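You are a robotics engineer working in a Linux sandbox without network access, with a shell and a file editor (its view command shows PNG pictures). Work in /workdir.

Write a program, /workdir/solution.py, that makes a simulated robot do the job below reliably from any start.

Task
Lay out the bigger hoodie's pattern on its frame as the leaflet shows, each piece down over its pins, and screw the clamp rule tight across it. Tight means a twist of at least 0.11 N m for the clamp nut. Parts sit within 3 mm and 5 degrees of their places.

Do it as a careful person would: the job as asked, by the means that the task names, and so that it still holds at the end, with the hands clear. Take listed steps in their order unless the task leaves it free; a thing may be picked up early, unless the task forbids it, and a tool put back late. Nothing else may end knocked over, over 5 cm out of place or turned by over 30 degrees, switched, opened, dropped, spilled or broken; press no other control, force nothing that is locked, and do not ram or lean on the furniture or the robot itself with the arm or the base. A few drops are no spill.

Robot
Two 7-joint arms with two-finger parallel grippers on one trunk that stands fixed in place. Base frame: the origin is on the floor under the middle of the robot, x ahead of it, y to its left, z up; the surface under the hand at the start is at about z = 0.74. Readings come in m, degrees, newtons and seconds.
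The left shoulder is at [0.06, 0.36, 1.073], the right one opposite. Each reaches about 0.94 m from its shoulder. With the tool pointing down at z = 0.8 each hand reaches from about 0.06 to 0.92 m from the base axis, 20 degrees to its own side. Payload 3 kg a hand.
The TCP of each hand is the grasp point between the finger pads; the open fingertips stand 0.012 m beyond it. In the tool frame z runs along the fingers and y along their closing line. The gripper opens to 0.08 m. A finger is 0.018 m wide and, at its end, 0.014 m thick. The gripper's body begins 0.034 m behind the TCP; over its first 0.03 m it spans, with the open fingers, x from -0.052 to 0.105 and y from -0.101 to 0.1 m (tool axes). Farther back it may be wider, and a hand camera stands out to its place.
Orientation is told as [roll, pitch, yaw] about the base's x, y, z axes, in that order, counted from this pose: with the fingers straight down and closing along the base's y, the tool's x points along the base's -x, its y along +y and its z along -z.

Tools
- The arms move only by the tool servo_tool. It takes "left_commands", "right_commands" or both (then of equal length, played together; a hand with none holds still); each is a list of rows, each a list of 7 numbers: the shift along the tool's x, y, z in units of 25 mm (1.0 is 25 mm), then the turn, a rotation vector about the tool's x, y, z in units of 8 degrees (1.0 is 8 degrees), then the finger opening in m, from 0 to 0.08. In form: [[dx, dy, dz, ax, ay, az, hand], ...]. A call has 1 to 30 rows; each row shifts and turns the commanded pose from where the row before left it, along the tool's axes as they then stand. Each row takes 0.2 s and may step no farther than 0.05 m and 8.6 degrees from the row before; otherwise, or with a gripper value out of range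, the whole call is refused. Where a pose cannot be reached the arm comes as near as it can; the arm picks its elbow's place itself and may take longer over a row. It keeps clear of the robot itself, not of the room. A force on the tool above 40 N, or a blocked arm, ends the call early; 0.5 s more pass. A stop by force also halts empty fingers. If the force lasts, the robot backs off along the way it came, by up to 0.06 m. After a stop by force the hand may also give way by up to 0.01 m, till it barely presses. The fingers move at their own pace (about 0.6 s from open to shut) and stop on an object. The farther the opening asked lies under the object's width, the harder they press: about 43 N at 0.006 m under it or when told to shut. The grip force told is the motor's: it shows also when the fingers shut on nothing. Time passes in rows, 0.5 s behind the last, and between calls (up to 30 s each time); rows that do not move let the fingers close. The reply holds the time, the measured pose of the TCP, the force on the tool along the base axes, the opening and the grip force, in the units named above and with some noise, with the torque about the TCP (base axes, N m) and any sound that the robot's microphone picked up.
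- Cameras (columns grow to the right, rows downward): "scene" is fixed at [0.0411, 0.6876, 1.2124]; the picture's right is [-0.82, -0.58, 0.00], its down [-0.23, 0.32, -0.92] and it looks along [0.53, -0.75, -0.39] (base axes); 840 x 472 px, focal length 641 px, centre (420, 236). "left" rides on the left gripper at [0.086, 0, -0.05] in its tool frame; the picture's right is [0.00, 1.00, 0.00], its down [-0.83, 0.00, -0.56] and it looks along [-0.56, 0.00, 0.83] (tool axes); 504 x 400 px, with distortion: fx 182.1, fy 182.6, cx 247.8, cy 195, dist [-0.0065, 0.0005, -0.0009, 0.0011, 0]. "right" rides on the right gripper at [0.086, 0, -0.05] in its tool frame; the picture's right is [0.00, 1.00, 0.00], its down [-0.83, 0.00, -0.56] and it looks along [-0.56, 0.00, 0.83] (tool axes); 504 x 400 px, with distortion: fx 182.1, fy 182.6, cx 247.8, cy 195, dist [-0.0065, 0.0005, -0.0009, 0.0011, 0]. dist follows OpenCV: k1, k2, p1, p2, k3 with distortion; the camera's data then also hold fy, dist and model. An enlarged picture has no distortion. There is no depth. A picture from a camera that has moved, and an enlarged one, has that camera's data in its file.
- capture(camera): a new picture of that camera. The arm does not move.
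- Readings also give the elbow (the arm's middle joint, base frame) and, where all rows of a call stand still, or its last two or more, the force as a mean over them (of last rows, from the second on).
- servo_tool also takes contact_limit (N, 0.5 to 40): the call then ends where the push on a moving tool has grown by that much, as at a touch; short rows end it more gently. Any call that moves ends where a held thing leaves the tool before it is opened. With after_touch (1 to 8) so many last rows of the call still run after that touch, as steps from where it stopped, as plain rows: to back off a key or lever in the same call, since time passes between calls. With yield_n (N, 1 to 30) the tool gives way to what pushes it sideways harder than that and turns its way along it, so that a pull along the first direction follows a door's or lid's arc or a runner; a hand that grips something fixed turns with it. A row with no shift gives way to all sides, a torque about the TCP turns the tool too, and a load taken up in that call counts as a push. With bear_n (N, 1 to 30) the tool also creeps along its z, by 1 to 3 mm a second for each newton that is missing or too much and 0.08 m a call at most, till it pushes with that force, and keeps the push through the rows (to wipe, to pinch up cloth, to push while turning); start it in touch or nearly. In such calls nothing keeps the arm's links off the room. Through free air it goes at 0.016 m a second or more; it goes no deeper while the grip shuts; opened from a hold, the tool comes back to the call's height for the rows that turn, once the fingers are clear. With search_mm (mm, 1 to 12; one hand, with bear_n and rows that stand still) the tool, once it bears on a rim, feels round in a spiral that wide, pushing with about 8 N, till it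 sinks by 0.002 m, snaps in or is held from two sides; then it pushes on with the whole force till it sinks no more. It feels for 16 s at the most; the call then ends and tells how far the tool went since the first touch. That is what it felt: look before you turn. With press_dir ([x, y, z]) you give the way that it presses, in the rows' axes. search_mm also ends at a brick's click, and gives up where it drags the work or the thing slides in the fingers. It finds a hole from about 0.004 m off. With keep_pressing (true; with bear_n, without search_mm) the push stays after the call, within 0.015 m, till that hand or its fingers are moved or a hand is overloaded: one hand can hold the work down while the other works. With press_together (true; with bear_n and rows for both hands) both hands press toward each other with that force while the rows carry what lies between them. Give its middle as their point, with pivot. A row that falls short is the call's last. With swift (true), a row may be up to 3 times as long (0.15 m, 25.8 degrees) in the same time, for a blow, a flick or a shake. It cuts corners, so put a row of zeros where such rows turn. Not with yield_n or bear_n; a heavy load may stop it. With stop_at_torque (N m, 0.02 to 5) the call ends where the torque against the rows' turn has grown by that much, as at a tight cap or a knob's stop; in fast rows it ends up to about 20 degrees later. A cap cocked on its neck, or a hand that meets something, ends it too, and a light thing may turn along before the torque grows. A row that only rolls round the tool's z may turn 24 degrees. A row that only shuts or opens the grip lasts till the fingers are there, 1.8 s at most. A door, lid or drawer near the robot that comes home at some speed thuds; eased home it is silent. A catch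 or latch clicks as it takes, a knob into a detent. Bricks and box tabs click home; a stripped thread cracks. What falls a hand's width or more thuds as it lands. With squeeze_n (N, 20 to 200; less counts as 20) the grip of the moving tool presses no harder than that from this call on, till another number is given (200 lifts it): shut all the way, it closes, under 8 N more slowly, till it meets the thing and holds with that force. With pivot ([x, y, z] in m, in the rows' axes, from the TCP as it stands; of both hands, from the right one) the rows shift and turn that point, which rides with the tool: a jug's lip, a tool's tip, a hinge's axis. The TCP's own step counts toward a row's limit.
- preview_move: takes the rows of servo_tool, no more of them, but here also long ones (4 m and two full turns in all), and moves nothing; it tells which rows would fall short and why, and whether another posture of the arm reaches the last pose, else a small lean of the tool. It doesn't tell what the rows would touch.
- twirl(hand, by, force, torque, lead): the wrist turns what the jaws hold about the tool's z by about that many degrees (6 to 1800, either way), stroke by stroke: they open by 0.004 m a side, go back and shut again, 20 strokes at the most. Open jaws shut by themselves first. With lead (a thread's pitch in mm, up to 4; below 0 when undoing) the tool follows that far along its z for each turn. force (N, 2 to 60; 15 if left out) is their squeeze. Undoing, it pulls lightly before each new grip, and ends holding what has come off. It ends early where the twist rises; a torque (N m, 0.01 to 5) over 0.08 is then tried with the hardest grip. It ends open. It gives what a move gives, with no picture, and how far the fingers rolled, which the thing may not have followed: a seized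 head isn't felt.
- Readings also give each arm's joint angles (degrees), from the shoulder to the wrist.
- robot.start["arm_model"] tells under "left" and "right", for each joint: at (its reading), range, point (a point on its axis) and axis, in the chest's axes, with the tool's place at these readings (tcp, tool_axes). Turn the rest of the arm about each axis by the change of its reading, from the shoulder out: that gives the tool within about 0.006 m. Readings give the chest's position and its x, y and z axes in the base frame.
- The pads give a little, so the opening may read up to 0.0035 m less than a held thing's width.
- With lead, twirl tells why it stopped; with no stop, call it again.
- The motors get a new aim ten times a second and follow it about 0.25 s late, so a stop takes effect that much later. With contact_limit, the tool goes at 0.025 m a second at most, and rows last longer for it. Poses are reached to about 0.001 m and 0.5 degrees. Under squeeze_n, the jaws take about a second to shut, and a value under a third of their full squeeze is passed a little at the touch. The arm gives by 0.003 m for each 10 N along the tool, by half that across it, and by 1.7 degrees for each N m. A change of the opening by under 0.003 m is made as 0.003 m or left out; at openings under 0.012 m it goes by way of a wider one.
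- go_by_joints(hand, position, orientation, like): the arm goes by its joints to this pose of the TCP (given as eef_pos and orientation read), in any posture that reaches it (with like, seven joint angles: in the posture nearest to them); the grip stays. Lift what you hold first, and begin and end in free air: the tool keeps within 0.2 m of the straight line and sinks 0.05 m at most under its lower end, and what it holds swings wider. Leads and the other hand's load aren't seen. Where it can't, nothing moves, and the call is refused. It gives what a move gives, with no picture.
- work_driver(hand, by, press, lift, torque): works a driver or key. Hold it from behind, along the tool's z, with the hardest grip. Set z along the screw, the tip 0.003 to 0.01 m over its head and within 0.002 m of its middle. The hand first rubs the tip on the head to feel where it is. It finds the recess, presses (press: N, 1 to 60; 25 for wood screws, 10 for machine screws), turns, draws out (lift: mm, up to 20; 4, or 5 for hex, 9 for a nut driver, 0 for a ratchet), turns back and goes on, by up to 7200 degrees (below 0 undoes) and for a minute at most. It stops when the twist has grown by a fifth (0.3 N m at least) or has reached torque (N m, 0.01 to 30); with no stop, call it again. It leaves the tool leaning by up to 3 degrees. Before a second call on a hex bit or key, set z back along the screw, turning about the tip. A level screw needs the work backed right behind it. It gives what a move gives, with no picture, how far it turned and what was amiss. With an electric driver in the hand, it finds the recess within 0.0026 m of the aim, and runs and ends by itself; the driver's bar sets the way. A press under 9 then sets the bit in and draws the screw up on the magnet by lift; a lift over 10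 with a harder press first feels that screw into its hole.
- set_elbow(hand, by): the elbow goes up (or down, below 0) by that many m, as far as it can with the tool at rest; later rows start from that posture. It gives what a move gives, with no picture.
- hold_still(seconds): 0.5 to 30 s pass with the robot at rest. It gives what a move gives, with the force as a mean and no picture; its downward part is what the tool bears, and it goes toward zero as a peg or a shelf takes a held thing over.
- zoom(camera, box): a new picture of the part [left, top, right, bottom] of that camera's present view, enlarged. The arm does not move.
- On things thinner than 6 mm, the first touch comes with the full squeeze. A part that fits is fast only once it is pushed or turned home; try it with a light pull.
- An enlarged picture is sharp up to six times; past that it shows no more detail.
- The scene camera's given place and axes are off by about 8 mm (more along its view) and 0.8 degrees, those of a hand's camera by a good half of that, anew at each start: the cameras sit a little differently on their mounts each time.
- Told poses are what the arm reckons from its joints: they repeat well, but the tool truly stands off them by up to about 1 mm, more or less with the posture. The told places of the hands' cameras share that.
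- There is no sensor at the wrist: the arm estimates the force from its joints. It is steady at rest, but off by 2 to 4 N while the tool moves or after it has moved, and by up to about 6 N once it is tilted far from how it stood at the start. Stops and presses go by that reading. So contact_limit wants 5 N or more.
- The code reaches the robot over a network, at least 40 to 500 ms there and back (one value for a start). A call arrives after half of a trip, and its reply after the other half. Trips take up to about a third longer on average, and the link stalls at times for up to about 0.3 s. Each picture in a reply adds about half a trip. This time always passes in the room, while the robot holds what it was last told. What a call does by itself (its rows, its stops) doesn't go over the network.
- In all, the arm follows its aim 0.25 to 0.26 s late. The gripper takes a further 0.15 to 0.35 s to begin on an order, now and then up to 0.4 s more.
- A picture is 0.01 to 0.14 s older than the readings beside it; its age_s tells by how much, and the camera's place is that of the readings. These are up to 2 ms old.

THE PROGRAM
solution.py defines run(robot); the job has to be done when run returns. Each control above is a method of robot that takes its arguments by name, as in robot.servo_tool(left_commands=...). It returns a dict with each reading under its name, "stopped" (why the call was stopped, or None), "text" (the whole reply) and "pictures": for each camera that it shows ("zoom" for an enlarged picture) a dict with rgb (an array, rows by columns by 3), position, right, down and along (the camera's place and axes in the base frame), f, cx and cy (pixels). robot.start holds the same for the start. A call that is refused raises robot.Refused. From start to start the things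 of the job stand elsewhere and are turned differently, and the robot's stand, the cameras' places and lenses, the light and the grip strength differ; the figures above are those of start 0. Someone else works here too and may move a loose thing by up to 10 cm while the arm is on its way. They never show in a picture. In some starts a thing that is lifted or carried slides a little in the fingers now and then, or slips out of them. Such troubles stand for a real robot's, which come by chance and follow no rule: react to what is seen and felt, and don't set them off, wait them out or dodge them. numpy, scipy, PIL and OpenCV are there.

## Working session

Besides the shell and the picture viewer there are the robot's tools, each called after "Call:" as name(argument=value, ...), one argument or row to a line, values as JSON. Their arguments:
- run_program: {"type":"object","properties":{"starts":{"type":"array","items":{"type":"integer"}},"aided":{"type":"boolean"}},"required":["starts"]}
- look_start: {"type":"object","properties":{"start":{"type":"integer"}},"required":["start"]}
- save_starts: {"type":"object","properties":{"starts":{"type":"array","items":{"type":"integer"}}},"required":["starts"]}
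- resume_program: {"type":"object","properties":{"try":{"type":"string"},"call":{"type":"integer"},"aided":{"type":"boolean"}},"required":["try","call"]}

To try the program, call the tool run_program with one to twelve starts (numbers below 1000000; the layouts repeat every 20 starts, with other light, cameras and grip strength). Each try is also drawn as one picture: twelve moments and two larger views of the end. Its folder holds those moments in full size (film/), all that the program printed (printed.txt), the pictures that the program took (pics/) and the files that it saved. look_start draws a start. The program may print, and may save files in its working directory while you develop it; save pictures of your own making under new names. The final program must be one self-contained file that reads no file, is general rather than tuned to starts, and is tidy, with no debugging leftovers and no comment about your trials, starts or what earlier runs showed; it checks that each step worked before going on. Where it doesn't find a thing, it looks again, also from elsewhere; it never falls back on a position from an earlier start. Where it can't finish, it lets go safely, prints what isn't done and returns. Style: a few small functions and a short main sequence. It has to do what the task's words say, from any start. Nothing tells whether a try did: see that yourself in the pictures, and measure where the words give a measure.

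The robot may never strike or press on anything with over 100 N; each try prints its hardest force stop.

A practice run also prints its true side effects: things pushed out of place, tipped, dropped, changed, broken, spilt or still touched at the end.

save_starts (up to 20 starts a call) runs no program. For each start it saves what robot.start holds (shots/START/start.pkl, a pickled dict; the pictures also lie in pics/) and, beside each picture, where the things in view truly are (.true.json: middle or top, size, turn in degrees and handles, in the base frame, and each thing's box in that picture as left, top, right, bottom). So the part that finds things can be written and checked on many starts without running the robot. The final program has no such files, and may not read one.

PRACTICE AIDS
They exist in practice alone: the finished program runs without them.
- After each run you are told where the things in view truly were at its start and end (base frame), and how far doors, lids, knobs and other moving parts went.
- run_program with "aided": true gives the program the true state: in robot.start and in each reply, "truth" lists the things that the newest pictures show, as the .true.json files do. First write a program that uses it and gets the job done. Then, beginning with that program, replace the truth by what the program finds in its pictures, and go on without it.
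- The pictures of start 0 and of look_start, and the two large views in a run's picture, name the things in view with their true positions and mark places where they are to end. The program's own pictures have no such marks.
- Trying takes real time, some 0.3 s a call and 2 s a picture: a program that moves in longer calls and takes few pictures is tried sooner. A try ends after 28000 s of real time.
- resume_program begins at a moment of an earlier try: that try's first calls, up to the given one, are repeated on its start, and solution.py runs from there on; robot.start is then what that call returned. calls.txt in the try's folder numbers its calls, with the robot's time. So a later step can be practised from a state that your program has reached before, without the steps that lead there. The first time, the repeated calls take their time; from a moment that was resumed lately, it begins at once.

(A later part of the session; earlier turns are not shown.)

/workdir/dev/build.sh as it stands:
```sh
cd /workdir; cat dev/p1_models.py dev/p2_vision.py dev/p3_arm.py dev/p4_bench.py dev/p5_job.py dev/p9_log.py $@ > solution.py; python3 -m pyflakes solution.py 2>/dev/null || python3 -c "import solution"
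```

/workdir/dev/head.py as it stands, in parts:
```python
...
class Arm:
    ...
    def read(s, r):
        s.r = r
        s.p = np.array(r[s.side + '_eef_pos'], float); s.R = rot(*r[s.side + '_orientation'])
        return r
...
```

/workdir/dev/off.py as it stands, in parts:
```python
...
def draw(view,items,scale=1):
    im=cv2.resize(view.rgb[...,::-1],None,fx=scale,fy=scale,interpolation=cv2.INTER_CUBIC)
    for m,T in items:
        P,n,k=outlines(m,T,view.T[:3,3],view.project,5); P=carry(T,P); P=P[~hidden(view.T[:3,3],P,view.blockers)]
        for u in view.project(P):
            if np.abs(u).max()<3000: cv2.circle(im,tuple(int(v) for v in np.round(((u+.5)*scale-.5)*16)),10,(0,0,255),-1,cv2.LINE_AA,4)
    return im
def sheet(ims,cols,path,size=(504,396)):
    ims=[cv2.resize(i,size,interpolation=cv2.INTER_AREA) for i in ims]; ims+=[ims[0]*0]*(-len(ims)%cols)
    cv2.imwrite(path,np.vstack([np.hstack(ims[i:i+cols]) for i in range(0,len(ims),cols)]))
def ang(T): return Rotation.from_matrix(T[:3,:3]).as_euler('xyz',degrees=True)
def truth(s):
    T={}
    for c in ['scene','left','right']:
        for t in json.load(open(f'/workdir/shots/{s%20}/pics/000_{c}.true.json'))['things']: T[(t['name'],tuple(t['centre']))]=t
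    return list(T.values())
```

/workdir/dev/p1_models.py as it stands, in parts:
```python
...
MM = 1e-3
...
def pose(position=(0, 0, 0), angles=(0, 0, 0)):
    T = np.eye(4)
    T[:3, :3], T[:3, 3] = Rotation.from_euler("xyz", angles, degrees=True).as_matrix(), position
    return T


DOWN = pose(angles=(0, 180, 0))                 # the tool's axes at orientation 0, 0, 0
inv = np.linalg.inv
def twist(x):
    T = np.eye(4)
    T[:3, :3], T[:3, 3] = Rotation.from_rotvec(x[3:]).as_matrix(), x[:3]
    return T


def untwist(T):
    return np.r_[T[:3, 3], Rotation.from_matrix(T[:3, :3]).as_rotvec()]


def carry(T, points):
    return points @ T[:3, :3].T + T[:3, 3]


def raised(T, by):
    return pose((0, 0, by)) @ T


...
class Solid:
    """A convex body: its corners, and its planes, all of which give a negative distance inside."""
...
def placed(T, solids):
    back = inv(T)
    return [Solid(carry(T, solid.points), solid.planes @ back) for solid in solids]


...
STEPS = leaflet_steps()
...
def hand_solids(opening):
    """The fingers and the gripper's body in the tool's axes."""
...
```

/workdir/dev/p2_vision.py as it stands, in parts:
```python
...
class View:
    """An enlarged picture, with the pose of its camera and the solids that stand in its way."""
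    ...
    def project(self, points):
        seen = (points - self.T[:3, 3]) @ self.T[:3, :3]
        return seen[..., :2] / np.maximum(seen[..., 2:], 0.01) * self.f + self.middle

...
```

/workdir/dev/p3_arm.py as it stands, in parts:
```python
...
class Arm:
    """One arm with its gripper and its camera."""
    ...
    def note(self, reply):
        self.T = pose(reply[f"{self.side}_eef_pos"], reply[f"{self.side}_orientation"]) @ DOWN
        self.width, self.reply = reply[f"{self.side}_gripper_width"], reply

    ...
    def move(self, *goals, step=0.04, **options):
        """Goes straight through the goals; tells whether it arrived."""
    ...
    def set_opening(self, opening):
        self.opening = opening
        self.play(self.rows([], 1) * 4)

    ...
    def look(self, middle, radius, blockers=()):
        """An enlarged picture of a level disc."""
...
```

View /workdir/tmp/a.png

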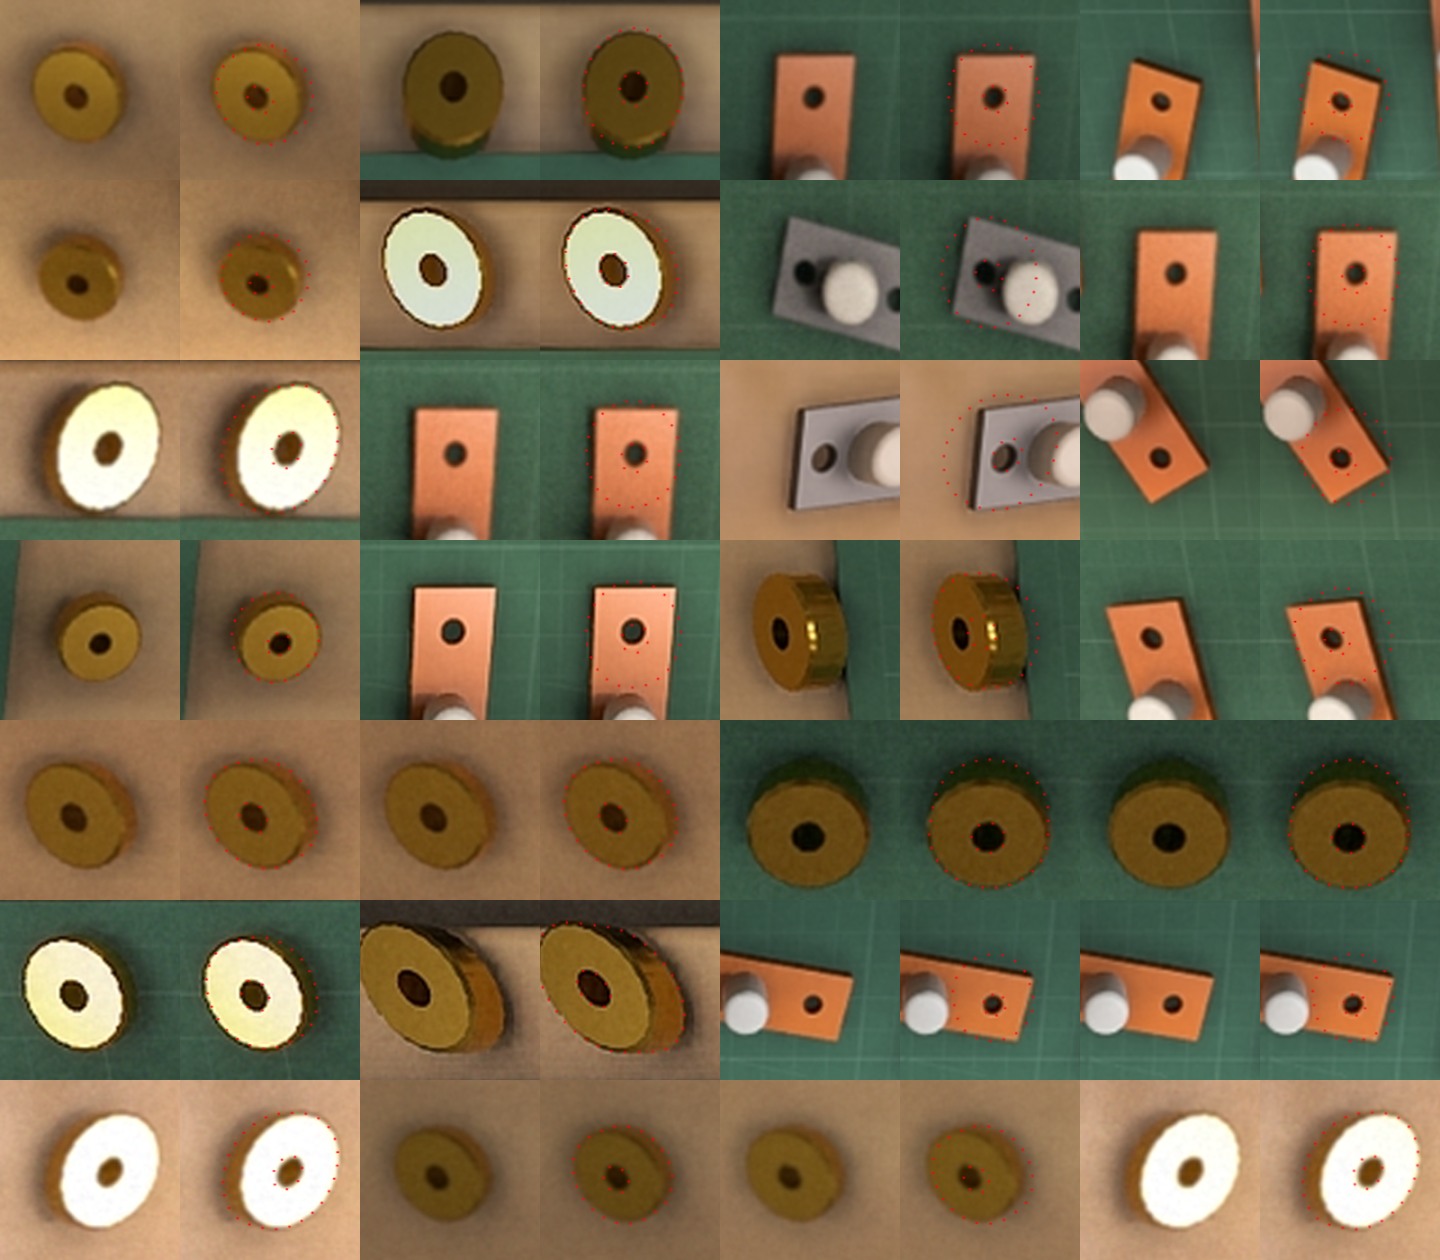

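```bash
cd /workdir && cat > dev/p9_log.py <<'EOF'


import pickle
UNITS = np.repeat([1000, 180 / np.pi], 3)
KINDS = [FRAME] + list(dict.fromkeys(m for m, _ in STEPS))
RECORD, COUNT = [], [0]
def arm_time(bench): return max(a.reply['time_s'] for a in bench.arms)
def log(*items):
    def show(v):
        if isinstance(v, (float, np.floating)): return f'{v:.2f}'
        if isinstance(v, np.ndarray): return '[' + ' '.join(f'{x:.1f}' for x in v.ravel()) + ']'
        if isinstance(v, list): return '(' + ' '.join(show(x) for x in v) + ')'
        return str(v)[:70]
    with open('log.txt', 'a') as f: f.write(f'{COUNT[0] - 1} ' + ' '.join(show(v) for v in items) + '\n')
_look, _fit, _run = Arm.look, fit, run
def look_(self, *a, **k):
    v = _look(self, *a, **k); v.number = COUNT[0]; COUNT[0] += 1
    v.extra = dict(tool=self.T, width=self.width, side=self.side, joints=self.reply[self.side + '_joint angles'], time=self.reply['time_s'])
    return v
Arm.look = look_
def fit(model, guess, views, *a, **k):
    T, q = _fit(model, guess, views, *a, **k)
    for v in views:
        RECORD.append(dict(n=v.number, camT=v.T, f=v.f, middle=v.middle, blockers=[b.points.astype(np.float32) for b in v.blockers], kind=KINDS.index(model), guess=guess, T=T, q=q, args=a, **v.extra))
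    return T, q
def run(robot):
    try: _run(robot)
    finally: pickle.dump(RECORD, open('fits.pkl', 'wb'))
EOF
cat >> dev/off.py <<'EOF'
KINDS=[FRAME]+list(dict.fromkeys(m for m,_ in STEPS))
def load(run):
    run=sorted(glob.glob(f'/workdir/runs/{run}*'))[0]
    R=pickle.load(open(run+'/fits.pkl','rb')); P=sorted(glob.glob(run+'/pics/*_zoom.png'),key=lambda p:int(p.split('/')[-1].split('_')[0]))
    for r in R: r['path']=P[r['n']]
    return R
def vw(r):
    T=r['camT']
    return View(dict(position=T[:3,3],right=T[:3,0],down=T[:3,1],along=T[:3,2],f=r['f'],cx=r['middle'][0]+.5,cy=r['middle'][1]+.5,rgb=cv2.imread(r['path'])[...,::-1]),np.eye(4),[Solid(p.astype(float)) for p in r['blockers']])
def show(run,ns,cols=2,scale=1.6):
    R=load(run); ims=[]
    for n in ns:
        rs=[r for r in R if r['n']==n]
        ims.append(draw(vw(rs[-1]),[(KINDS[rs[-1]['kind']],rs[-1]['T'])],scale))
    sheet(ims,cols,'/workdir/tmp/a.png',ims[0].shape[1::-1])
EOF
sed -i '/    finally:/,$d' dev/p5_job.py; sh dev/build.sh; cat runs/010_start0/pics/185_zoom.json | tr -d ' \n'; python3 - <<'EOF'
exec(open('/workdir/dev/off.py').read())
ims=[cv2.imread(f'runs/010_start0/pics/{n}_zoom.png') for n in (184,185)]
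sheet(ims,2,'tmp/a.png',(900,707))
EOF
```

```text
{"position":[0.6161,-0.0399,0.848],"right":[-0.0041,0.9998,-0.0183],"down":[0.81,0.014,0.5862],"along":[0.5863,-0.0125,-0.81],"f":177.2,"cx":249.2,"cy":191.8,"age_s":0.042}
```

View /workdir/tmp/a.png

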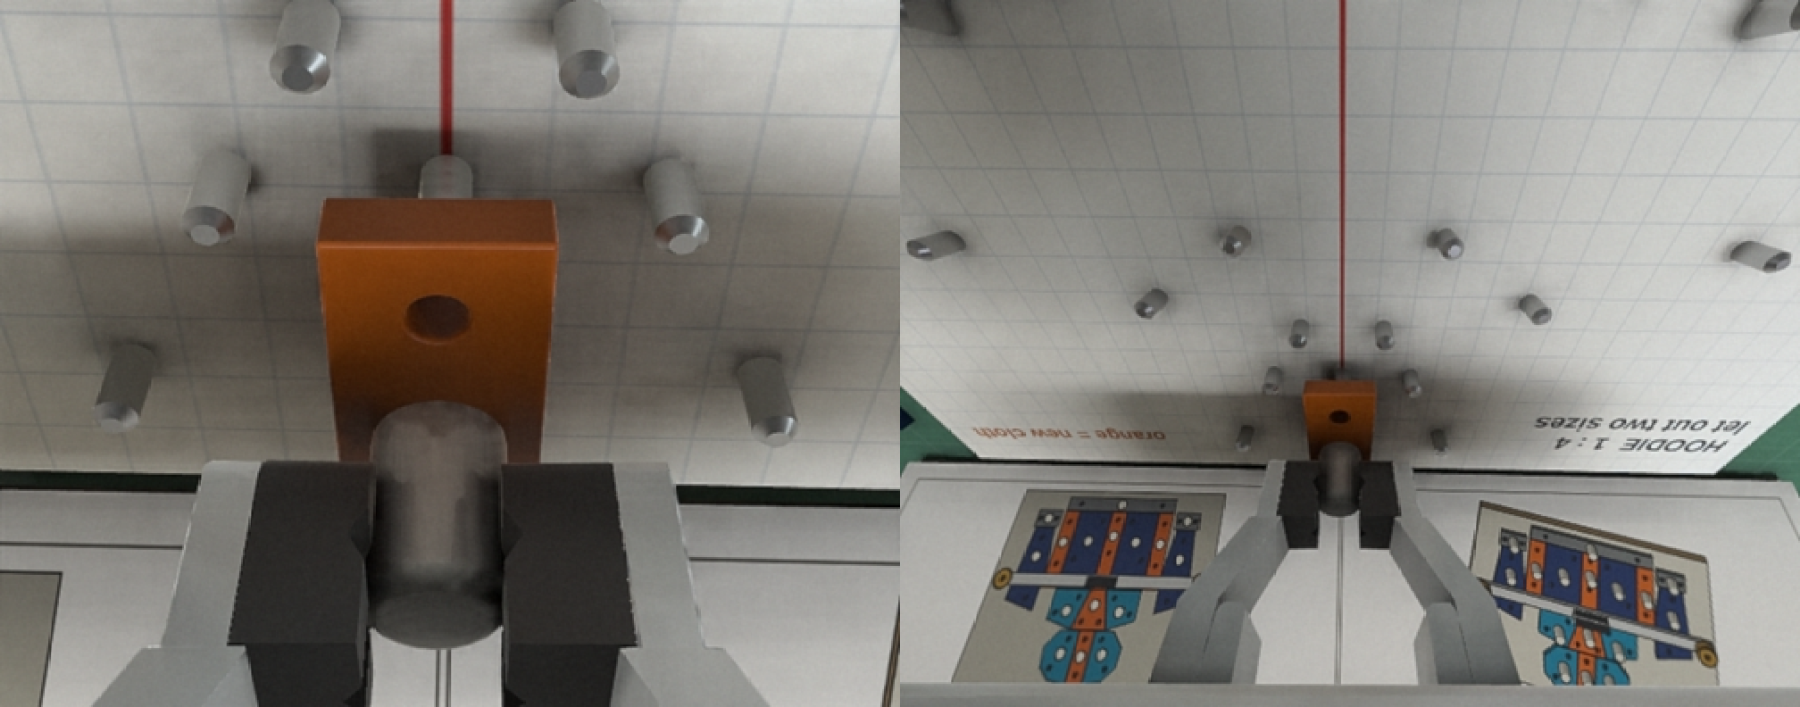

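```bash
cd /workdir && cat > dev/t5.py <<'EOF'
exec(open('/workdir/dev/off.py').read())
corr=twist(np.array([1.42e-3,-1.7475e-3,3.487e-3,5.195e-3,-5.9e-4,-4.81e-3]))
def pic(n):
    j=json.load(open(f'runs/010_start0/pics/{n:03d}_zoom.json')); j['rgb']=cv2.imread(f'runs/010_start0/pics/{n:03d}_zoom.png')[...,::-1]; return j
j0=json.load(open('runs/010_start0/pics/000_left.json')); j0['rgb']=np.zeros((400,504,3))
mount=inv(pose([0.5029,0.2569,1.0469],[0.1,0.2,-0.1])@DOWN)@View(j0,np.eye(4),[]).T
tool=View(pic(184),np.eye(4),[]).T@inv(mount); print(tool[:3,3]/MM,ang(tool@DOWN))
hand=placed(tool,hand_solids(0.0113))
a,b=View(pic(184),corr,hand),View(pic(185),corr,hand)
g=STEPS[0][0]
P,q=fit(g,tool@inv(DOWN)@pose((0,0,-0.0217)),[a],(2,5)); print(q,P[:3,3]/MM,ang(P))
a.blockers=b.blockers=hand+placed(P,g.solids)
for v in (a,b):
    F,q=fit(FRAME,pose((0.6228,-0.0409,0.766)),[v],(3,1),3); print(q,F[:3,3]/MM,ang(F),(inv(F)@P)[:3,3]/MM)
a.blockers=hand
sheet([draw(a,[(g,P),(FRAME,F)],1.8),draw(b,[(g,P),(FRAME,F)],1.8)],2,'tmp/a.png',(907,713))
EOF
python3 dev/t5.py; grep -n "" runs/010_start0/calls.txt | sed -n 135,164p | cut -c1-120
```

```text
[703.   -40.87 800.84] [-1.   -1.68  0.22]
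0.7445446032699728 [702.76 -40.95 779.18] [-1.01  0.03 -0.21]
0.7998677176073598 [622.97 -40.75 766.12] [0.18 0.23 0.06] [79.73 -0.24 13.39]
0.883450124045803 [622.94 -40.69 765.9 ] [-0.1  -0.14  0.07] [79.85 -0.37 13.08]
135:135 145.7 s servo_tool
136:136 145.8 s zoom
137:137 145.9 s zoom
138:138 147.8 s servo_tool
139:139 148.8 s servo_tool
140:140 149.8 s servo_tool
141:141 150.7 s servo_tool
142:142 151.7 s servo_tool
143:143 152.7 s servo_tool
144:144 152.8 s zoom
145:145 152.9 s zoom
146:146 154.0 s servo_tool
147:147 154.9 s servo_tool
148:148 155.9 s servo_tool
149:149 156.9 s servo_tool
150:150 157.0 s zoom
151:151 157.1 s zoom
152:152 158.2 s servo_tool
153:153 158.2 s zoom
154:154 158.3 s zoom
155:155 159.9 s servo_tool
156:156 160.9 s servo_tool
157:157 161.9 s servo_tool
158:158 162.9 s servo_tool
159:159 163.8 s servo_tool
160:160 164.8 s servo_tool
161:161 164.9 s zoom
162:162 165.1 s zoom
163:163 166.8 s servo_tool
164:164 167.8 s servo_tool
```

View /workdir/tmp/a.png

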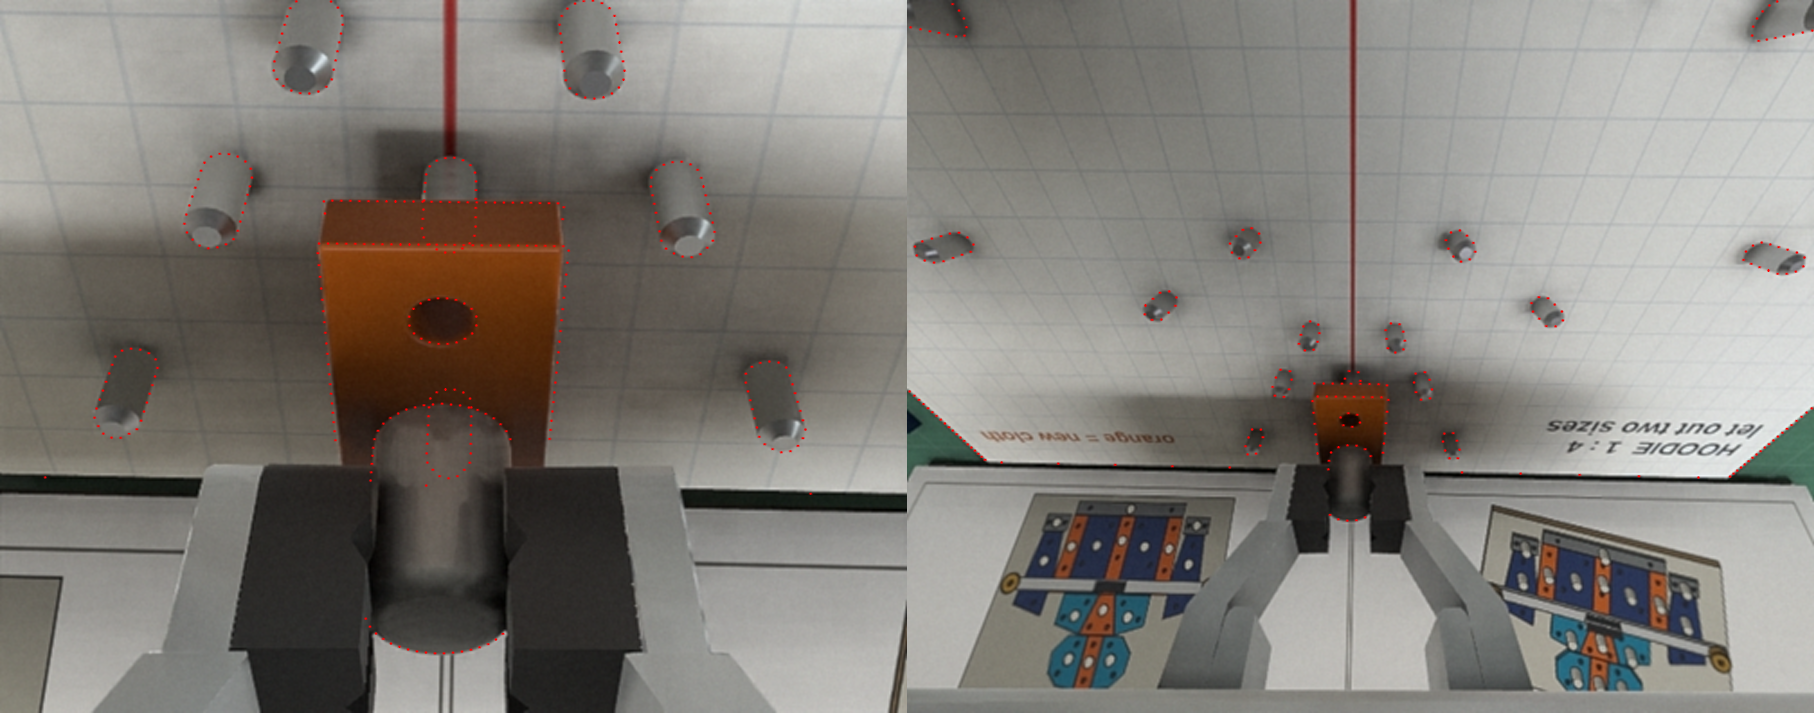

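```bash
cd /workdir && cat > dev/x_probe.py <<'EOF'

def run(robot):
    try:
        start = robot.start
        class R: pass
        arm = Arm.__new__(Arm); arm.robot, arm.side, arm.sign = robot, 'left', 1
        arm.note(start); arm.aim, arm.opening = arm.T, 0
        arm.correction = twist(np.array([1.42e-3,-1.7475e-3,3.487e-3,5.195e-3,-5.9e-4,-4.81e-3]))
        p = robot.capture(camera='left')['pictures']['left']
        arm.lens = p["f"], np.array([p["cx"], p["cy"]]), np.array(p["rgb"].shape[1::-1])
        arm.mount = inv(arm.T) @ View(p, np.eye(4), []).T
        g = STEPS[0][0]; F = pose((0.6229, -0.0407, 0.766)); held = inv(DOWN) @ pose((0, 0, -0.0217))
        def measure(tag):
            nonlocal F, held
            v = arm.look((arm.T @ held)[:3, 3], 0.037)
            P, q = fit(g, arm.T @ held, [v], (2, 5)); held = inv(arm.T) @ P
            v = arm.look(F[:3, 3], 0.16, placed(P, g.solids)); F, q2 = fit(FRAME, F, [v], (3, 1), 3)
            log(tag, 'tcp', arm.T[:3, 3] / MM, 'frame', F[:3, 3] / MM, 'rel', untwist(inv(F) @ P) * UNITS, 'held', held[:3, 3] / MM, arm.reply['left_ft_force'], [t['centre'] for t in arm.reply.get('truth', []) if 'guss' in t['name']])
        above = arm.aim
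        measure('start')
        for dx in (0, -1, -2, -3, 1):
            arm.move(pose((dx * MM, 0, 2 * MM)) @ above); measure(f'above {dx}')
            ok = arm.move(raised(arm.aim, -13 * MM), step=1 * MM, contact_limit=12); measure(f'down {dx}')
            arm.move(raised(arm.aim, 0.015))
    finally: pickle.dump(RECORD, open('fits.pkl', 'wb'))
EOF
sh dev/build.sh dev/x_probe.py
```

```text
(no output)
```

Call:
resume_program(
  try="010_start0",
  call=160,
  aided=true,
)

```text
start 0: the program ran to its end; ended at 194 s after 38 calls; force stops 0; side effects: pattern gusset is still touched; picture: runs/011_start0/film.png
truly, at the start (base frame, m): front piece middle [0.5, 0.265, 0.76], turned -86.0 degrees; front piece middle [0.68, -0.255, 0.76], turned -93.0 degrees; yoke piece middle [0.71, -0.34, 0.76], turned -78.0 degrees; yoke piece middle [0.62, 0.175, 0.76], turned -98.0 degrees; side panel middle [0.51, 0.195, 0.76], turned -93.0 degrees; side panel middle [0.464, -0.39, 0.76], turned 142.0 degrees; sleeve piece middle [0.51, -0.255, 0.76], turned -87.0 degrees; sleeve piece middle [0.63, 0.265, 0.76], turned -94.0 degrees; cuff piece middle [0.581, 0.367, 0.751], turned -159.0 degrees; cuff piece middle [0.585, -0.34, 0.76], turned -104.0 degrees; hood half middle [0.705, 0.185, 0.76], turned -75.0 degrees; hood half middle [0.595, -0.265, 0.76], turned -110.0 degrees; centre strip middle [0.5, -0.312, 0.76], turned -90.0 degrees; neck insert middle [0.647, -0.34, 0.76], turned -65.0 degrees; hood gusset middle [0.51, 0.15, 0.76], turned -85.0 degrees; hem band middle [0.476, -0.102, 0.76], turned -90.0 degrees
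truly, at the end (base frame, m): front piece middle [0.5, 0.265, 0.76], turned -86.0 degrees; front piece middle [0.68, -0.255, 0.76], turned -93.0 degrees; yoke piece middle [0.71, -0.34, 0.76], turned -78.0 degrees; yoke piece middle [0.62, 0.175, 0.76], turned -98.0 degrees; side panel middle [0.51, 0.195, 0.76], turned -93.0 degrees; side panel middle [0.464, -0.39, 0.76], turned 142.0 degrees; sleeve piece middle [0.51, -0.255, 0.76], turned -87.0 degrees; sleeve piece middle [0.63, 0.265, 0.76], turned -94.0 degrees; cuff piece middle [0.581, 0.367, 0.751], turned -159.0 degrees; cuff piece middle [0.585, -0.34, 0.76], turned -104.0 degrees; hood half middle [0.705, 0.185, 0.76], turned -75.0 degrees; hood half middle [0.595, -0.265, 0.76], turned -110.0 degrees; centre strip middle [0.5, -0.312, 0.76], turned -90.0 degrees; neck insert middle [0.647, -0.34, 0.76], turned -65.0 degrees; hood gusset middle [0.704, -0.041, 0.798], turned -90.0 degrees; hem band middle [0.476, -0.102, 0.76], turned -90.0 degrees
```

```bash
cd /workdir && cat runs/011*/log.txt
```

```text
1 start tcp [702.7 -40.8 801.1] frame [622.8 -40.8 766.1] rel [79.7 -0.2 13.2 -0.8 0.5 -0.4] held [0.9 0.3 21.6] (-0.60 -0.10 -0.70) ((0.70 -0.04 0.79))
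3 above 0 tcp [703.0 -40.3 802.1] frame [622.7 -40.7 765.9] rel [79.8 0.0 14.3 -0.3 0.3 -0.1] held [1.2 0.1 21.6] (-1.10 -0.20 -0.10) ((0.70 -0.04 0.79))
3 move failed left stopped in row 12 (left hand): the force on the tool changed by as muc [-0.9 -0.1 -8.9 -0.0 -0.0 0.0] (-123.20 -65.20 141.60 69.00 41.80 57.20 14.20)
5 down 0 tcp [703.3 -40.7 799.0] frame [622.5 -40.9 766.0] rel [80.3 -0.1 11.0 1.0 0.3 0.2] held [1.2 0.2 21.7] (-0.20 0.20 0.60) ((0.70 -0.04 0.78))
7 above -1 tcp [701.8 -40.0 803.2] frame [622.6 -41.0 766.0] rel [78.6 0.7 15.3 0.9 0.2 0.4] held [1.2 0.2 21.7] (-0.90 -0.90 0.40) ((0.70 -0.04 0.79))
9 down -1 tcp [701.4 -40.5 790.3] frame [622.6 -40.7 766.1] rel [78.0 -0.2 2.7 -0.6 0.7 -0.6] held [1.5 0.1 21.5] (-0.60 -1.20 0.70) ((0.70 -0.04 0.78))
11 above -2 tcp [700.4 -40.6 802.9] frame [622.7 -40.8 766.1] rel [77.1 -0.1 15.2 -0.2 0.5 -0.2] held [1.2 0.2 21.5] (-1.30 -0.50 0.10) ((0.70 -0.04 0.79))
13 down -2 tcp [701.1 -40.4 790.1] frame [622.7 -40.7 766.4] rel [77.6 -0.1 2.3 -1.3 0.8 -0.8] held [1.4 0.0 21.4] (0.40 -0.20 0.80) ((0.70 -0.04 0.78))
15 above -3 tcp [699.7 -40.8 803.4] frame [622.5 -40.7 766.0] rel [76.3 -0.5 15.3 0.1 0.6 1.3] held [1.5 0.0 21.9] (-0.60 -0.50 -0.40) ((0.70 -0.04 0.79))
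17 down -3 tcp [700.6 -40.7 790.5] frame [622.8 -40.6 766.4] rel [76.9 -0.1 3.0 0.7 0.9 1.6] held [1.6 0.5 21.0] (2.50 -0.30 2.10) ((0.70 -0.04 0.78))
19 above 1 tcp [704.0 -41.2 802.8] frame [622.5 -40.8 766.1] rel [81.4 -0.7 15.1 -0.0 0.2 0.0] held [0.7 0.1 21.4] (-1.50 0.00 0.20) ((0.70 -0.04 0.79))
19 move failed left stopped in row 13 (left hand): the force on the tool changed by as muc [-1.7 -1.1 -8.7 -0.0 -0.0 0.0] (-122.60 -66.30 139.90 68.00 43.60 58.20 13.70)
21 down 1 tcp [705.1 -41.7 798.9] frame [622.5 -40.7 766.2] rel [82.1 -1.2 11.1 -0.1 0.5 -0.1] held [1.2 0.3 21.5] (0.10 0.40 -0.20) ((0.70 -0.04 0.78))
```

```bash
cd /workdir && cat > dev/t6.py <<'EOF'
exec(open('/workdir/dev/off.py').read())
R=load('011'); r=[r for r in R if r['n']==4][0]; v=vw(r); g=KINDS[1]; F=[r for r in R if r['n']==5][0]['T']
P=r['T']; ray=P[:3,3]+(0,0,.008)-v.T[:3,3]; ray/=np.linalg.norm(ray); Q=pose(ray*0.0029)@P
print(untwist(inv(F)@Q)*1000)
for d in (-3,0,2,3,4,6):
    T,q=fit(g,pose(ray*d*MM)@P,[v],(2,5)); print(d,round(q,2),untwist(inv(F)@T)*np.repeat([1000,57.3],3))
ims=[]
for T in (P,Q):
    c=v.project(carry(T,np.array([-0.008,0,0.008]))); im=draw(v,[(g,T)],3.4); ims.append(cv2.getRectSubPix(im,(620,1000),tuple(map(float,c*3.4))))
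ims=[np.clip((i/255.)**0.7*255,0,255).astype(np.uint8) for i in ims]
cv2.imwrite('tmp/a.png',np.hstack(ims))
EOF
python3 dev/t6.py
```

```text
[82.73 -0.19  9.42 16.86  4.7   4.29]
-3 0.72 [79.95 -0.12 11.19  0.83  0.66  0.3 ]
0 0.59 [82.01 -0.18 10.04  2.8  -1.24  1.  ]
2 0.71 [80.42 -0.11 10.97  1.07  0.19  0.37]
3 0.66 [80.48 -0.13 10.94  1.01  0.13  0.28]
4 0.65 [80.54 -0.14 10.91  0.98  0.06  0.25]
6 0.67 [83.28 -0.59  8.98 -0.46 -1.24  0.31]
```

View /workdir/tmp/a.png

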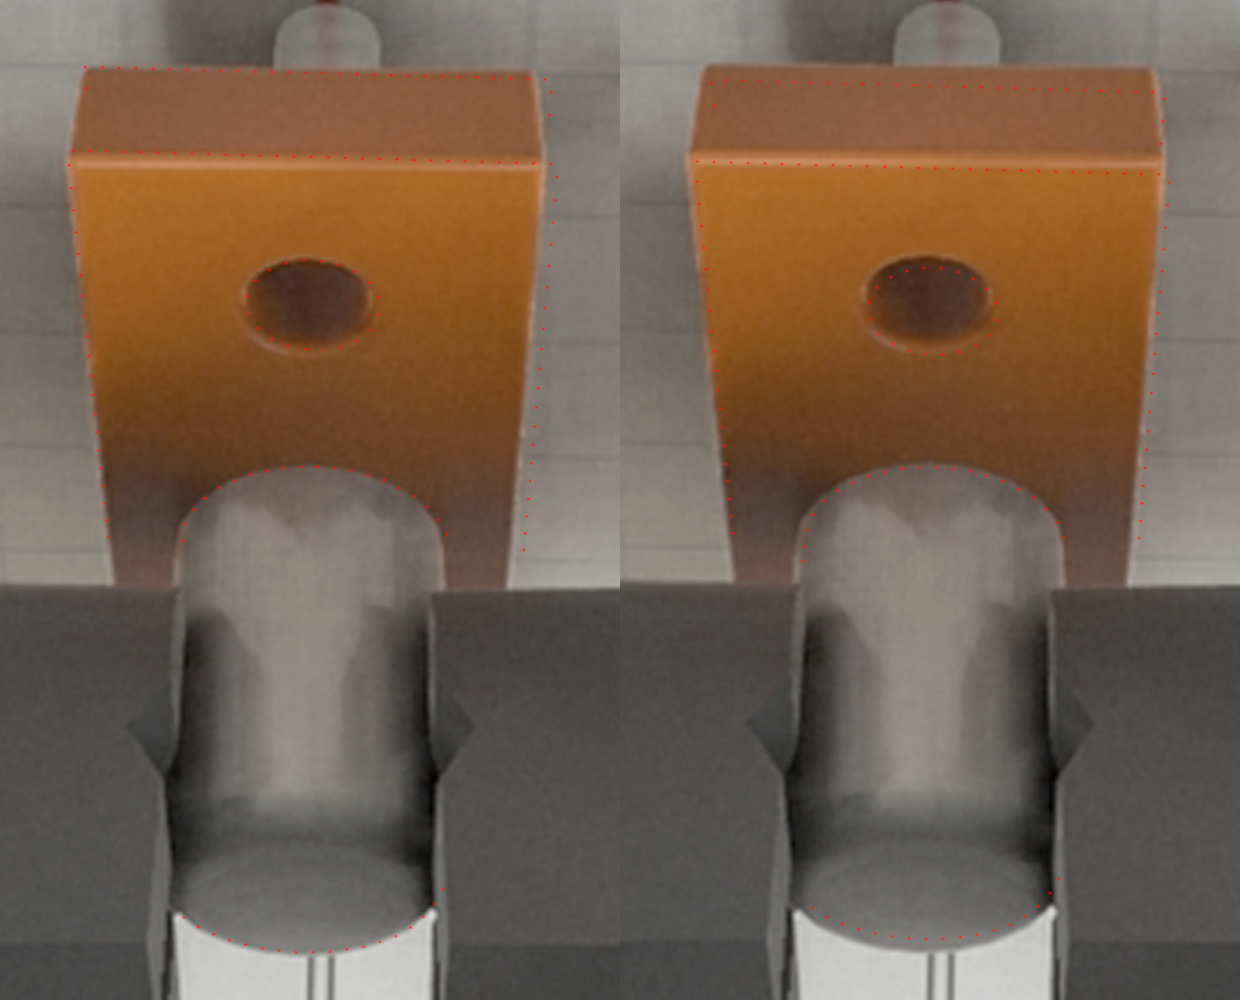

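```bash
cd /workdir && python3 - <<'EOF'
exec(open('/workdir/dev/off.py').read())
seen=set()
for t in truth(0):
    if t['name'] not in seen: seen.add(t['name']); print({k:v for k,v in t.items() if k not in('box',)})
EOF
sed -n 1,200p dev/geo1.py | head -60
```

```text
{'name': 'front piece', 'centre': [0.5, 0.265, 0.76], 'size': [0.049, 0.094, 0.023], 'yaw': -86.0, 'tilt': 0, 'foot_top_z': [0.749, 0.772]}
{'name': 'yoke piece', 'centre': [0.71, -0.34, 0.76], 'size': [0.049, 0.043, 0.023], 'yaw': -78.0, 'tilt': 0, 'foot_top_z': [0.749, 0.772]}
{'name': 'side panel', 'centre': [0.51, 0.195, 0.76], 'size': [0.021, 0.094, 0.023], 'yaw': -93.0, 'tilt': 0, 'foot_top_z': [0.749, 0.772]}
{'name': 'sleeve piece', 'centre': [0.51, -0.255, 0.76], 'size': [0.043, 0.098, 0.023], 'yaw': -87.0, 'tilt': 0, 'foot_top_z': [0.749, 0.772]}
{'name': 'cuff piece', 'centre': [0.581, 0.367, 0.751], 'size': [0.036, 0.022, 0.023], 'yaw': -159.0, 'tilt': 0, 'foot_top_z': [0.74, 0.763]}
{'name': 'hood half', 'centre': [0.705, 0.185, 0.76], 'size': [0.04, 0.053, 0.023], 'yaw': -75.0, 'tilt': 0, 'foot_top_z': [0.749, 0.772]}
{'name': 'centre strip', 'centre': [0.5, -0.312, 0.76], 'size': [0.02, 0.094, 0.023], 'yaw': -90.0, 'tilt': 0, 'foot_top_z': [0.749, 0.772]}
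{'name': 'neck insert', 'centre': [0.647, -0.34, 0.76], 'size': [0.046, 0.043, 0.023], 'yaw': -65.0, 'tilt': 0, 'foot_top_z': [0.749, 0.772]}
{'name': 'hood gusset', 'centre': [0.51, 0.15, 0.76], 'size': [0.02, 0.053, 0.023], 'yaw': -85.0, 'tilt': 0, 'foot_top_z': [0.749, 0.772]}
{'name': 'hem band', 'centre': [0.476, -0.102, 0.76], 'size': [0.164, 0.018, 0.023], 'yaw': -90.0, 'tilt': 0, 'foot_top_z': [0.749, 0.772]}
import sys; sys.path.insert(0,'dev')
from vis0 import *
import pickle
from scipy.optimize import least_squares
np.set_printoptions(precision=2,suppress=True,linewidth=170)
D = pickle.load(open('dev/data0.pkl','rb'))
def back(v,uv,z):
    uv=np.array([503,395])-np.array(uv,float).reshape(-1,2)
    d=np.column_stack([(uv-v.c)/v.f,np.ones(len(uv))])@v.T[:3,:3].T; return v.T[:3,3]+d*((z-v.T[2,3])/d[:,2])[:,None]
def run(V,T0,geo,model,sol,shared=False,reaches=[14,10,8,6,4,3,3,2,2],tilt=.3):
    per=np.zeros((len(V),6))
    for it,reach in enumerate(reaches):
        sh=model(geo); M=[]; so=sol(sh)
        for i,v in enumerate(V):
            S,uv=samples(v,T0@twist(per[i]),sh,so); d,g=edges(v,uv,S[:,4:6],reach); ok=g>0.02
            off=np.cumsum([0]+[len(s) for s in sh])[S[:,0].astype(int)]
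            M.append((off[ok]+S[ok,1].astype(int),off[ok]+S[ok,2].astype(int),S[ok,3:4],S[ok,4:6],(uv+d[:,None]*S[:,4:6])[ok]))
        m=6*len(V)
        def res(z):
            P=np.vstack(model(z[m:])); Z=z[:m].reshape(-1,6)
            return np.concatenate([((v.project(carry(T0@twist(z[6*i:6*i+6]*MM),P[a]*(1-t)+P[b]*t))-q)*nn).sum(1) for i,(v,(a,b,t,nn,q)) in enumerate(zip(V,M))]+[(z[m:]-geo)*(.3 if it>1 else 3),np.tile(Z[:,3:5].ravel()*tilt,5),np.tile(((Z-Z.mean(0))*[1,1,1,.2,.2,.2]).ravel(),20)])
        r=least_squares(res,np.r_[per.ravel()/MM,geo],loss='cauchy',f_scale=max(.5,reach/4),max_nfev=10)
        per=r.x[:m].reshape(-1,6)*MM; geo=r.x[m:]
    print(round(np.median(abs(r.fun)),2),geo,'\n',np.array([(T0@twist(p))[:3,3] for p in per]).mean(0)/MM)
    return [draw(v,T0@twist(p),model(geo),so) for v,p in zip(V,per)]
ims=[]
for n,uv in (('nutL',(255,193)),('nutR',(354,158))):
    V=[View(p) for p in D if p['name']==n]
    T0=pose(back(V[0],uv,0.7635 if n=='nutL' else .7545)[0])
    ims+=run(V,T0,np.array([12,1,12,3.1]),lambda g:[lathe((0,0),[(g[0]-g[1],-g[2]),(g[0],-g[2]+g[1]),(g[0],-g[1]),(g[0]-g[1],0)])*MM,ring((0,0),g[3],0)*MM],lambda sh:[planes(sh[0])])
V=[View(p) for p in D if p['name'].startswith('rule')]
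a=back(V[0],(339,196),.7565)[0]; b=back(V[4],(155,194),.7565)[0]; print(a,b,np.linalg.norm(a-b))
def rule(g):
    w,l,t,hr,hw,hl,hh,rr=g; box=lambda x,y:[(x,y),(x,-y),(-x,-y),(-x,y)]
    h=np.vstack([layer(box(hw-i,hl-j),z) for i,j,z in [(rr,rr,0),(0,rr,rr),(rr,0,rr),(0,rr,hh-rr),(rr,0,hh-rr),(rr,rr,hh)]])
    return [s*MM for s in [layer(box(w,l),0),layer(box(w,l),-t),ring((0,140),hr,0),ring((0,-140),hr,0),h]]
ims+=run(V,pose((a+b)/2),np.array([7,150,5,3.8,6,22,14,1]),rule,lambda sh:[planes(np.vstack(sh[:2])),planes(sh[4])])
cv2.imwrite('tmp/a.png',np.vstack([np.hstack([ims[i] for i in r]) for r in ([1,3,5],[6,7,9])]))
```

```bash
cd /workdir && cat > dev/t6.py <<'EOF'
exec(open('/workdir/dev/off.py').read())
R=load('011'); g=KINDS[1]; ims=[]
for n in (8,12):
    r=[r for r in R if r['n']==n][0]; v=vw(r); F=[r for r in R if r['n']==n+1][0]['T']
    c=v.project(carry(r['T'],np.array([-0.008,0,0.008]))); im=draw(v,[(FRAME,F)] if n==12 else [],3.0); ims.append(cv2.getRectSubPix(im,(620,900),tuple(map(float,c*3.0))))
D=pickle.load(open('dev/data0.pkl','rb')); print([p['name'] for p in D][:70]); 
ims=[np.clip((i/255.)**0.7*255,0,255).astype(np.uint8) for i in ims]
cv2.imwrite('tmp/a.png',np.hstack(ims))
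EOF
python3 dev/t6.py
```

```text
['frontL', 'frontL', 'sideL', 'sideL', 'gusset', 'gusset', 'nutL', 'nutL', 'yokeL', 'yokeL', 'sleeveL', 'sleeveL', 'hoodL', 'hoodL', 'cuffL', 'cuffL', 'frontR', 'frontR', 'yokeR', 'yokeR', 'neck', 'neck', 'cuffR', 'cuffR', 'hoodR', 'hoodR', 'sleeveR', 'sleeveR', 'centre', 'centre', 'sideR', 'sideR', 'nutR', 'nutR', 'hemA', 'hemA', 'hemB', 'hemB', 'ruleA', 'ruleA', 'ruleB', 'ruleB', 'ruleC', 'ruleC', 'frame', 'frame', 'frame', 'frame', 'frame', 'frame', 'frame', 'frame', 'frame', 'frame', 'frame', 'frame', 'frame', 'frame', 'frame', 'frame', 'frame', 'frame', 'frame', 'frame', 'frame', 'frame', 'frame', 'frame', 'frame', 'frame']
```

View /workdir/tmp/a.png

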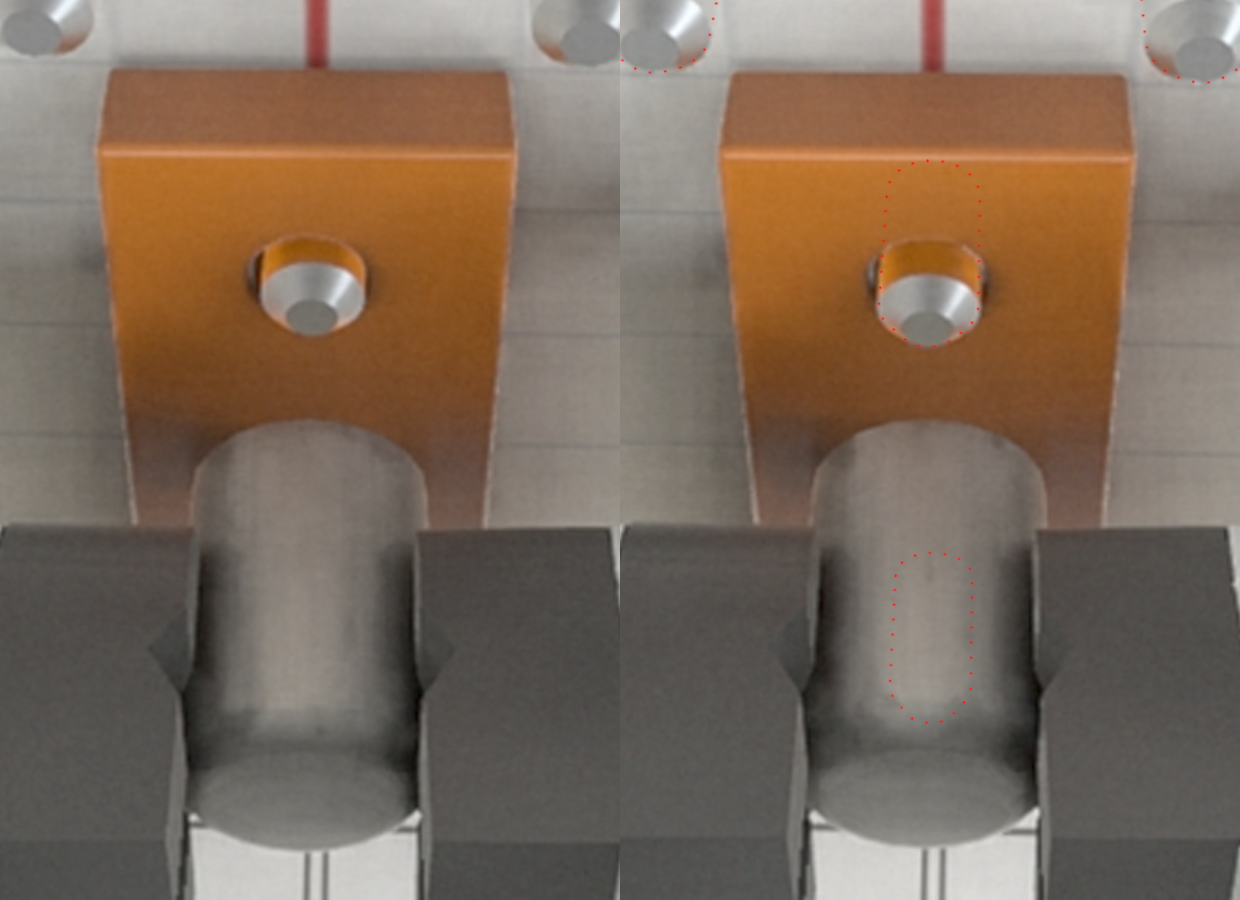

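```bash
cd /workdir && sed -n 161,200p runs/011_start0/calls.txt | tr '\n' ';'; cat > dev/x_probe.py <<'EOF'

def mkarm(robot, side, corr, opening):
    arm = Arm.__new__(Arm); arm.robot, arm.side, arm.sign = robot, side, 1 if side == 'left' else -1
    arm.note(robot.start); arm.aim, arm.opening, arm.correction = arm.T, opening, corr
    p = robot.capture(camera=side)['pictures'][side]
    arm.lens = p["f"], np.array([p["cx"], p["cy"]]), np.array(p["rgb"].shape[1::-1])
    arm.mount = inv(arm.T) @ View(p, np.eye(4), []).T
    return arm
def run(robot):
    try:
        arm = mkarm(robot, 'left', twist(np.array([1.42e-3,-1.7475e-3,3.487e-3,5.195e-3,-5.9e-4,-4.81e-3])), 0)
        g = STEPS[0][0]; F = pose((0.6229, -0.0407, 0.766))
        arm.set_opening(0.08); arm.move(raised(arm.aim, 0.04))
        for p, a in [((80,0,24),0),((80,0,60),0),((100,0,75),0),((40,0,40),0),((0,0,35),0),((70,0,45),(0,0,-60)),((60,-60,45),(0,0,-90)),((60,20,40),(0,0,-90)),((60,0,45),(0,0,60)),((50,40,45),(0,0,80)),((0,0,70),(0,0,-140)),((10,0,80),(0,0,-170)),((-20,0,60),(0,-20,0))]:
            T = F @ pose(np.array(p) * MM, a or (0,0,0)) @ DOWN
            arm.move(raised(arm.aim, max(0, F[2,3] + 0.05 - arm.aim[2,3])), raised(T, max(0, F[2,3] + 0.05 - T[2,3])), T)
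            P = F @ STEPS[0][1]
            v = arm.look(F[:3, 3], 0.16, placed(P, g.solids)); F2, q = fit(FRAME, F, [v], (3, 1), 4)
            v = arm.look(P[:3, 3], 0.04); P, q2 = fit(g, F2 @ STEPS[0][1], [v], (2, 5))
            log(p, a, 'frame', q, F2[:3, 3] / MM, 'rel', q2, untwist(inv(F2) @ P) * UNITS, arm.reply['left_joint angles'])
    finally: pickle.dump(RECORD, open('fits.pkl', 'wb'))
EOF
sh dev/build.sh dev/x_probe.py
```

```text
161 164.9 s capture;162 165.0 s zoom;163 165.2 s zoom;164 166.2 s servo_tool;165 166.3 s zoom;166 166.4 s zoom;167 169.5 s servo_tool;168 169.5 s zoom;169 169.6 s zoom;170 170.7 s servo_tool;171 171.7 s servo_tool;172 171.8 s zoom;173 171.9 s zoom;174 175.4 s servo_tool;175 175.4 s zoom;176 175.6 s zoom;177 176.6 s servo_tool;178 177.6 s servo_tool;179 177.7 s zoom;180 177.8 s zoom;181 181.3 s servo_tool;182 181.4 s zoom;183 181.5 s zoom;184 182.6 s servo_tool;185 183.6 s servo_tool;186 183.6 s zoom;187 183.7 s zoom;188 187.2 s servo_tool;189 187.3 s zoom;190 187.4 s zoom;191 188.5 s servo_tool;192 189.4 s servo_tool;193 189.5 s zoom;194 189.6 s zoom;195 192.9 s servo_tool;196 193.0 s zoom;197 193.2 s zoom;198 194.2 s servo_tool;
```

Call:
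resume_program(
  try="011_start0",
  call=183,
)

```text
start 0: the program ran to its end; ended at 223 s after 43 calls; force stops 0; side effects: none; picture: runs/012_start0/film.png
truly, at the start (base frame, m): front piece middle [0.5, 0.265, 0.76], turned -86.0 degrees; front piece middle [0.68, -0.255, 0.76], turned -93.0 degrees; yoke piece middle [0.71, -0.34, 0.76], turned -78.0 degrees; yoke piece middle [0.62, 0.175, 0.76], turned -98.0 degrees; side panel middle [0.51, 0.195, 0.76], turned -93.0 degrees; side panel middle [0.464, -0.39, 0.76], turned 142.0 degrees; sleeve piece middle [0.51, -0.255, 0.76], turned -87.0 degrees; sleeve piece middle [0.63, 0.265, 0.76], turned -94.0 degrees; cuff piece middle [0.581, 0.367, 0.751], turned -159.0 degrees; cuff piece middle [0.585, -0.34, 0.76], turned -104.0 degrees; hood half middle [0.705, 0.185, 0.76], turned -75.0 degrees; hood half middle [0.595, -0.265, 0.76], turned -110.0 degrees; centre strip middle [0.5, -0.312, 0.76], turned -90.0 degrees; neck insert middle [0.647, -0.34, 0.76], turned -65.0 degrees; hood gusset middle [0.51, 0.15, 0.76], turned -85.0 degrees; hem band middle [0.476, -0.102, 0.76], turned -90.0 degrees
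truly, at the end (base frame, m): front piece middle [0.5, 0.265, 0.76], turned -86.0 degrees; front piece middle [0.68, -0.255, 0.76], turned -93.0 degrees; yoke piece middle [0.71, -0.34, 0.76], turned -78.0 degrees; yoke piece middle [0.62, 0.175, 0.76], turned -98.0 degrees; side panel middle [0.51, 0.195, 0.76], turned -93.0 degrees; side panel middle [0.464, -0.39, 0.76], turned 142.0 degrees; sleeve piece middle [0.51, -0.255, 0.76], turned -87.0 degrees; sleeve piece middle [0.63, 0.265, 0.76], turned -94.0 degrees; cuff piece middle [0.581, 0.367, 0.751], turned -159.0 degrees; cuff piece middle [0.585, -0.34, 0.76], turned -104.0 degrees; hood half middle [0.705, 0.185, 0.76], turned -75.0 degrees; hood half middle [0.595, -0.265, 0.76], turned -110.0 degrees; centre strip middle [0.5, -0.312, 0.76], turned -90.0 degrees; neck insert middle [0.647, -0.34, 0.76], turned -65.0 degrees; hood gusset middle [0.7, -0.04, 0.774], turned -90.0 degrees; hem band middle [0.476, -0.102, 0.76], turned -90.0 degrees
```

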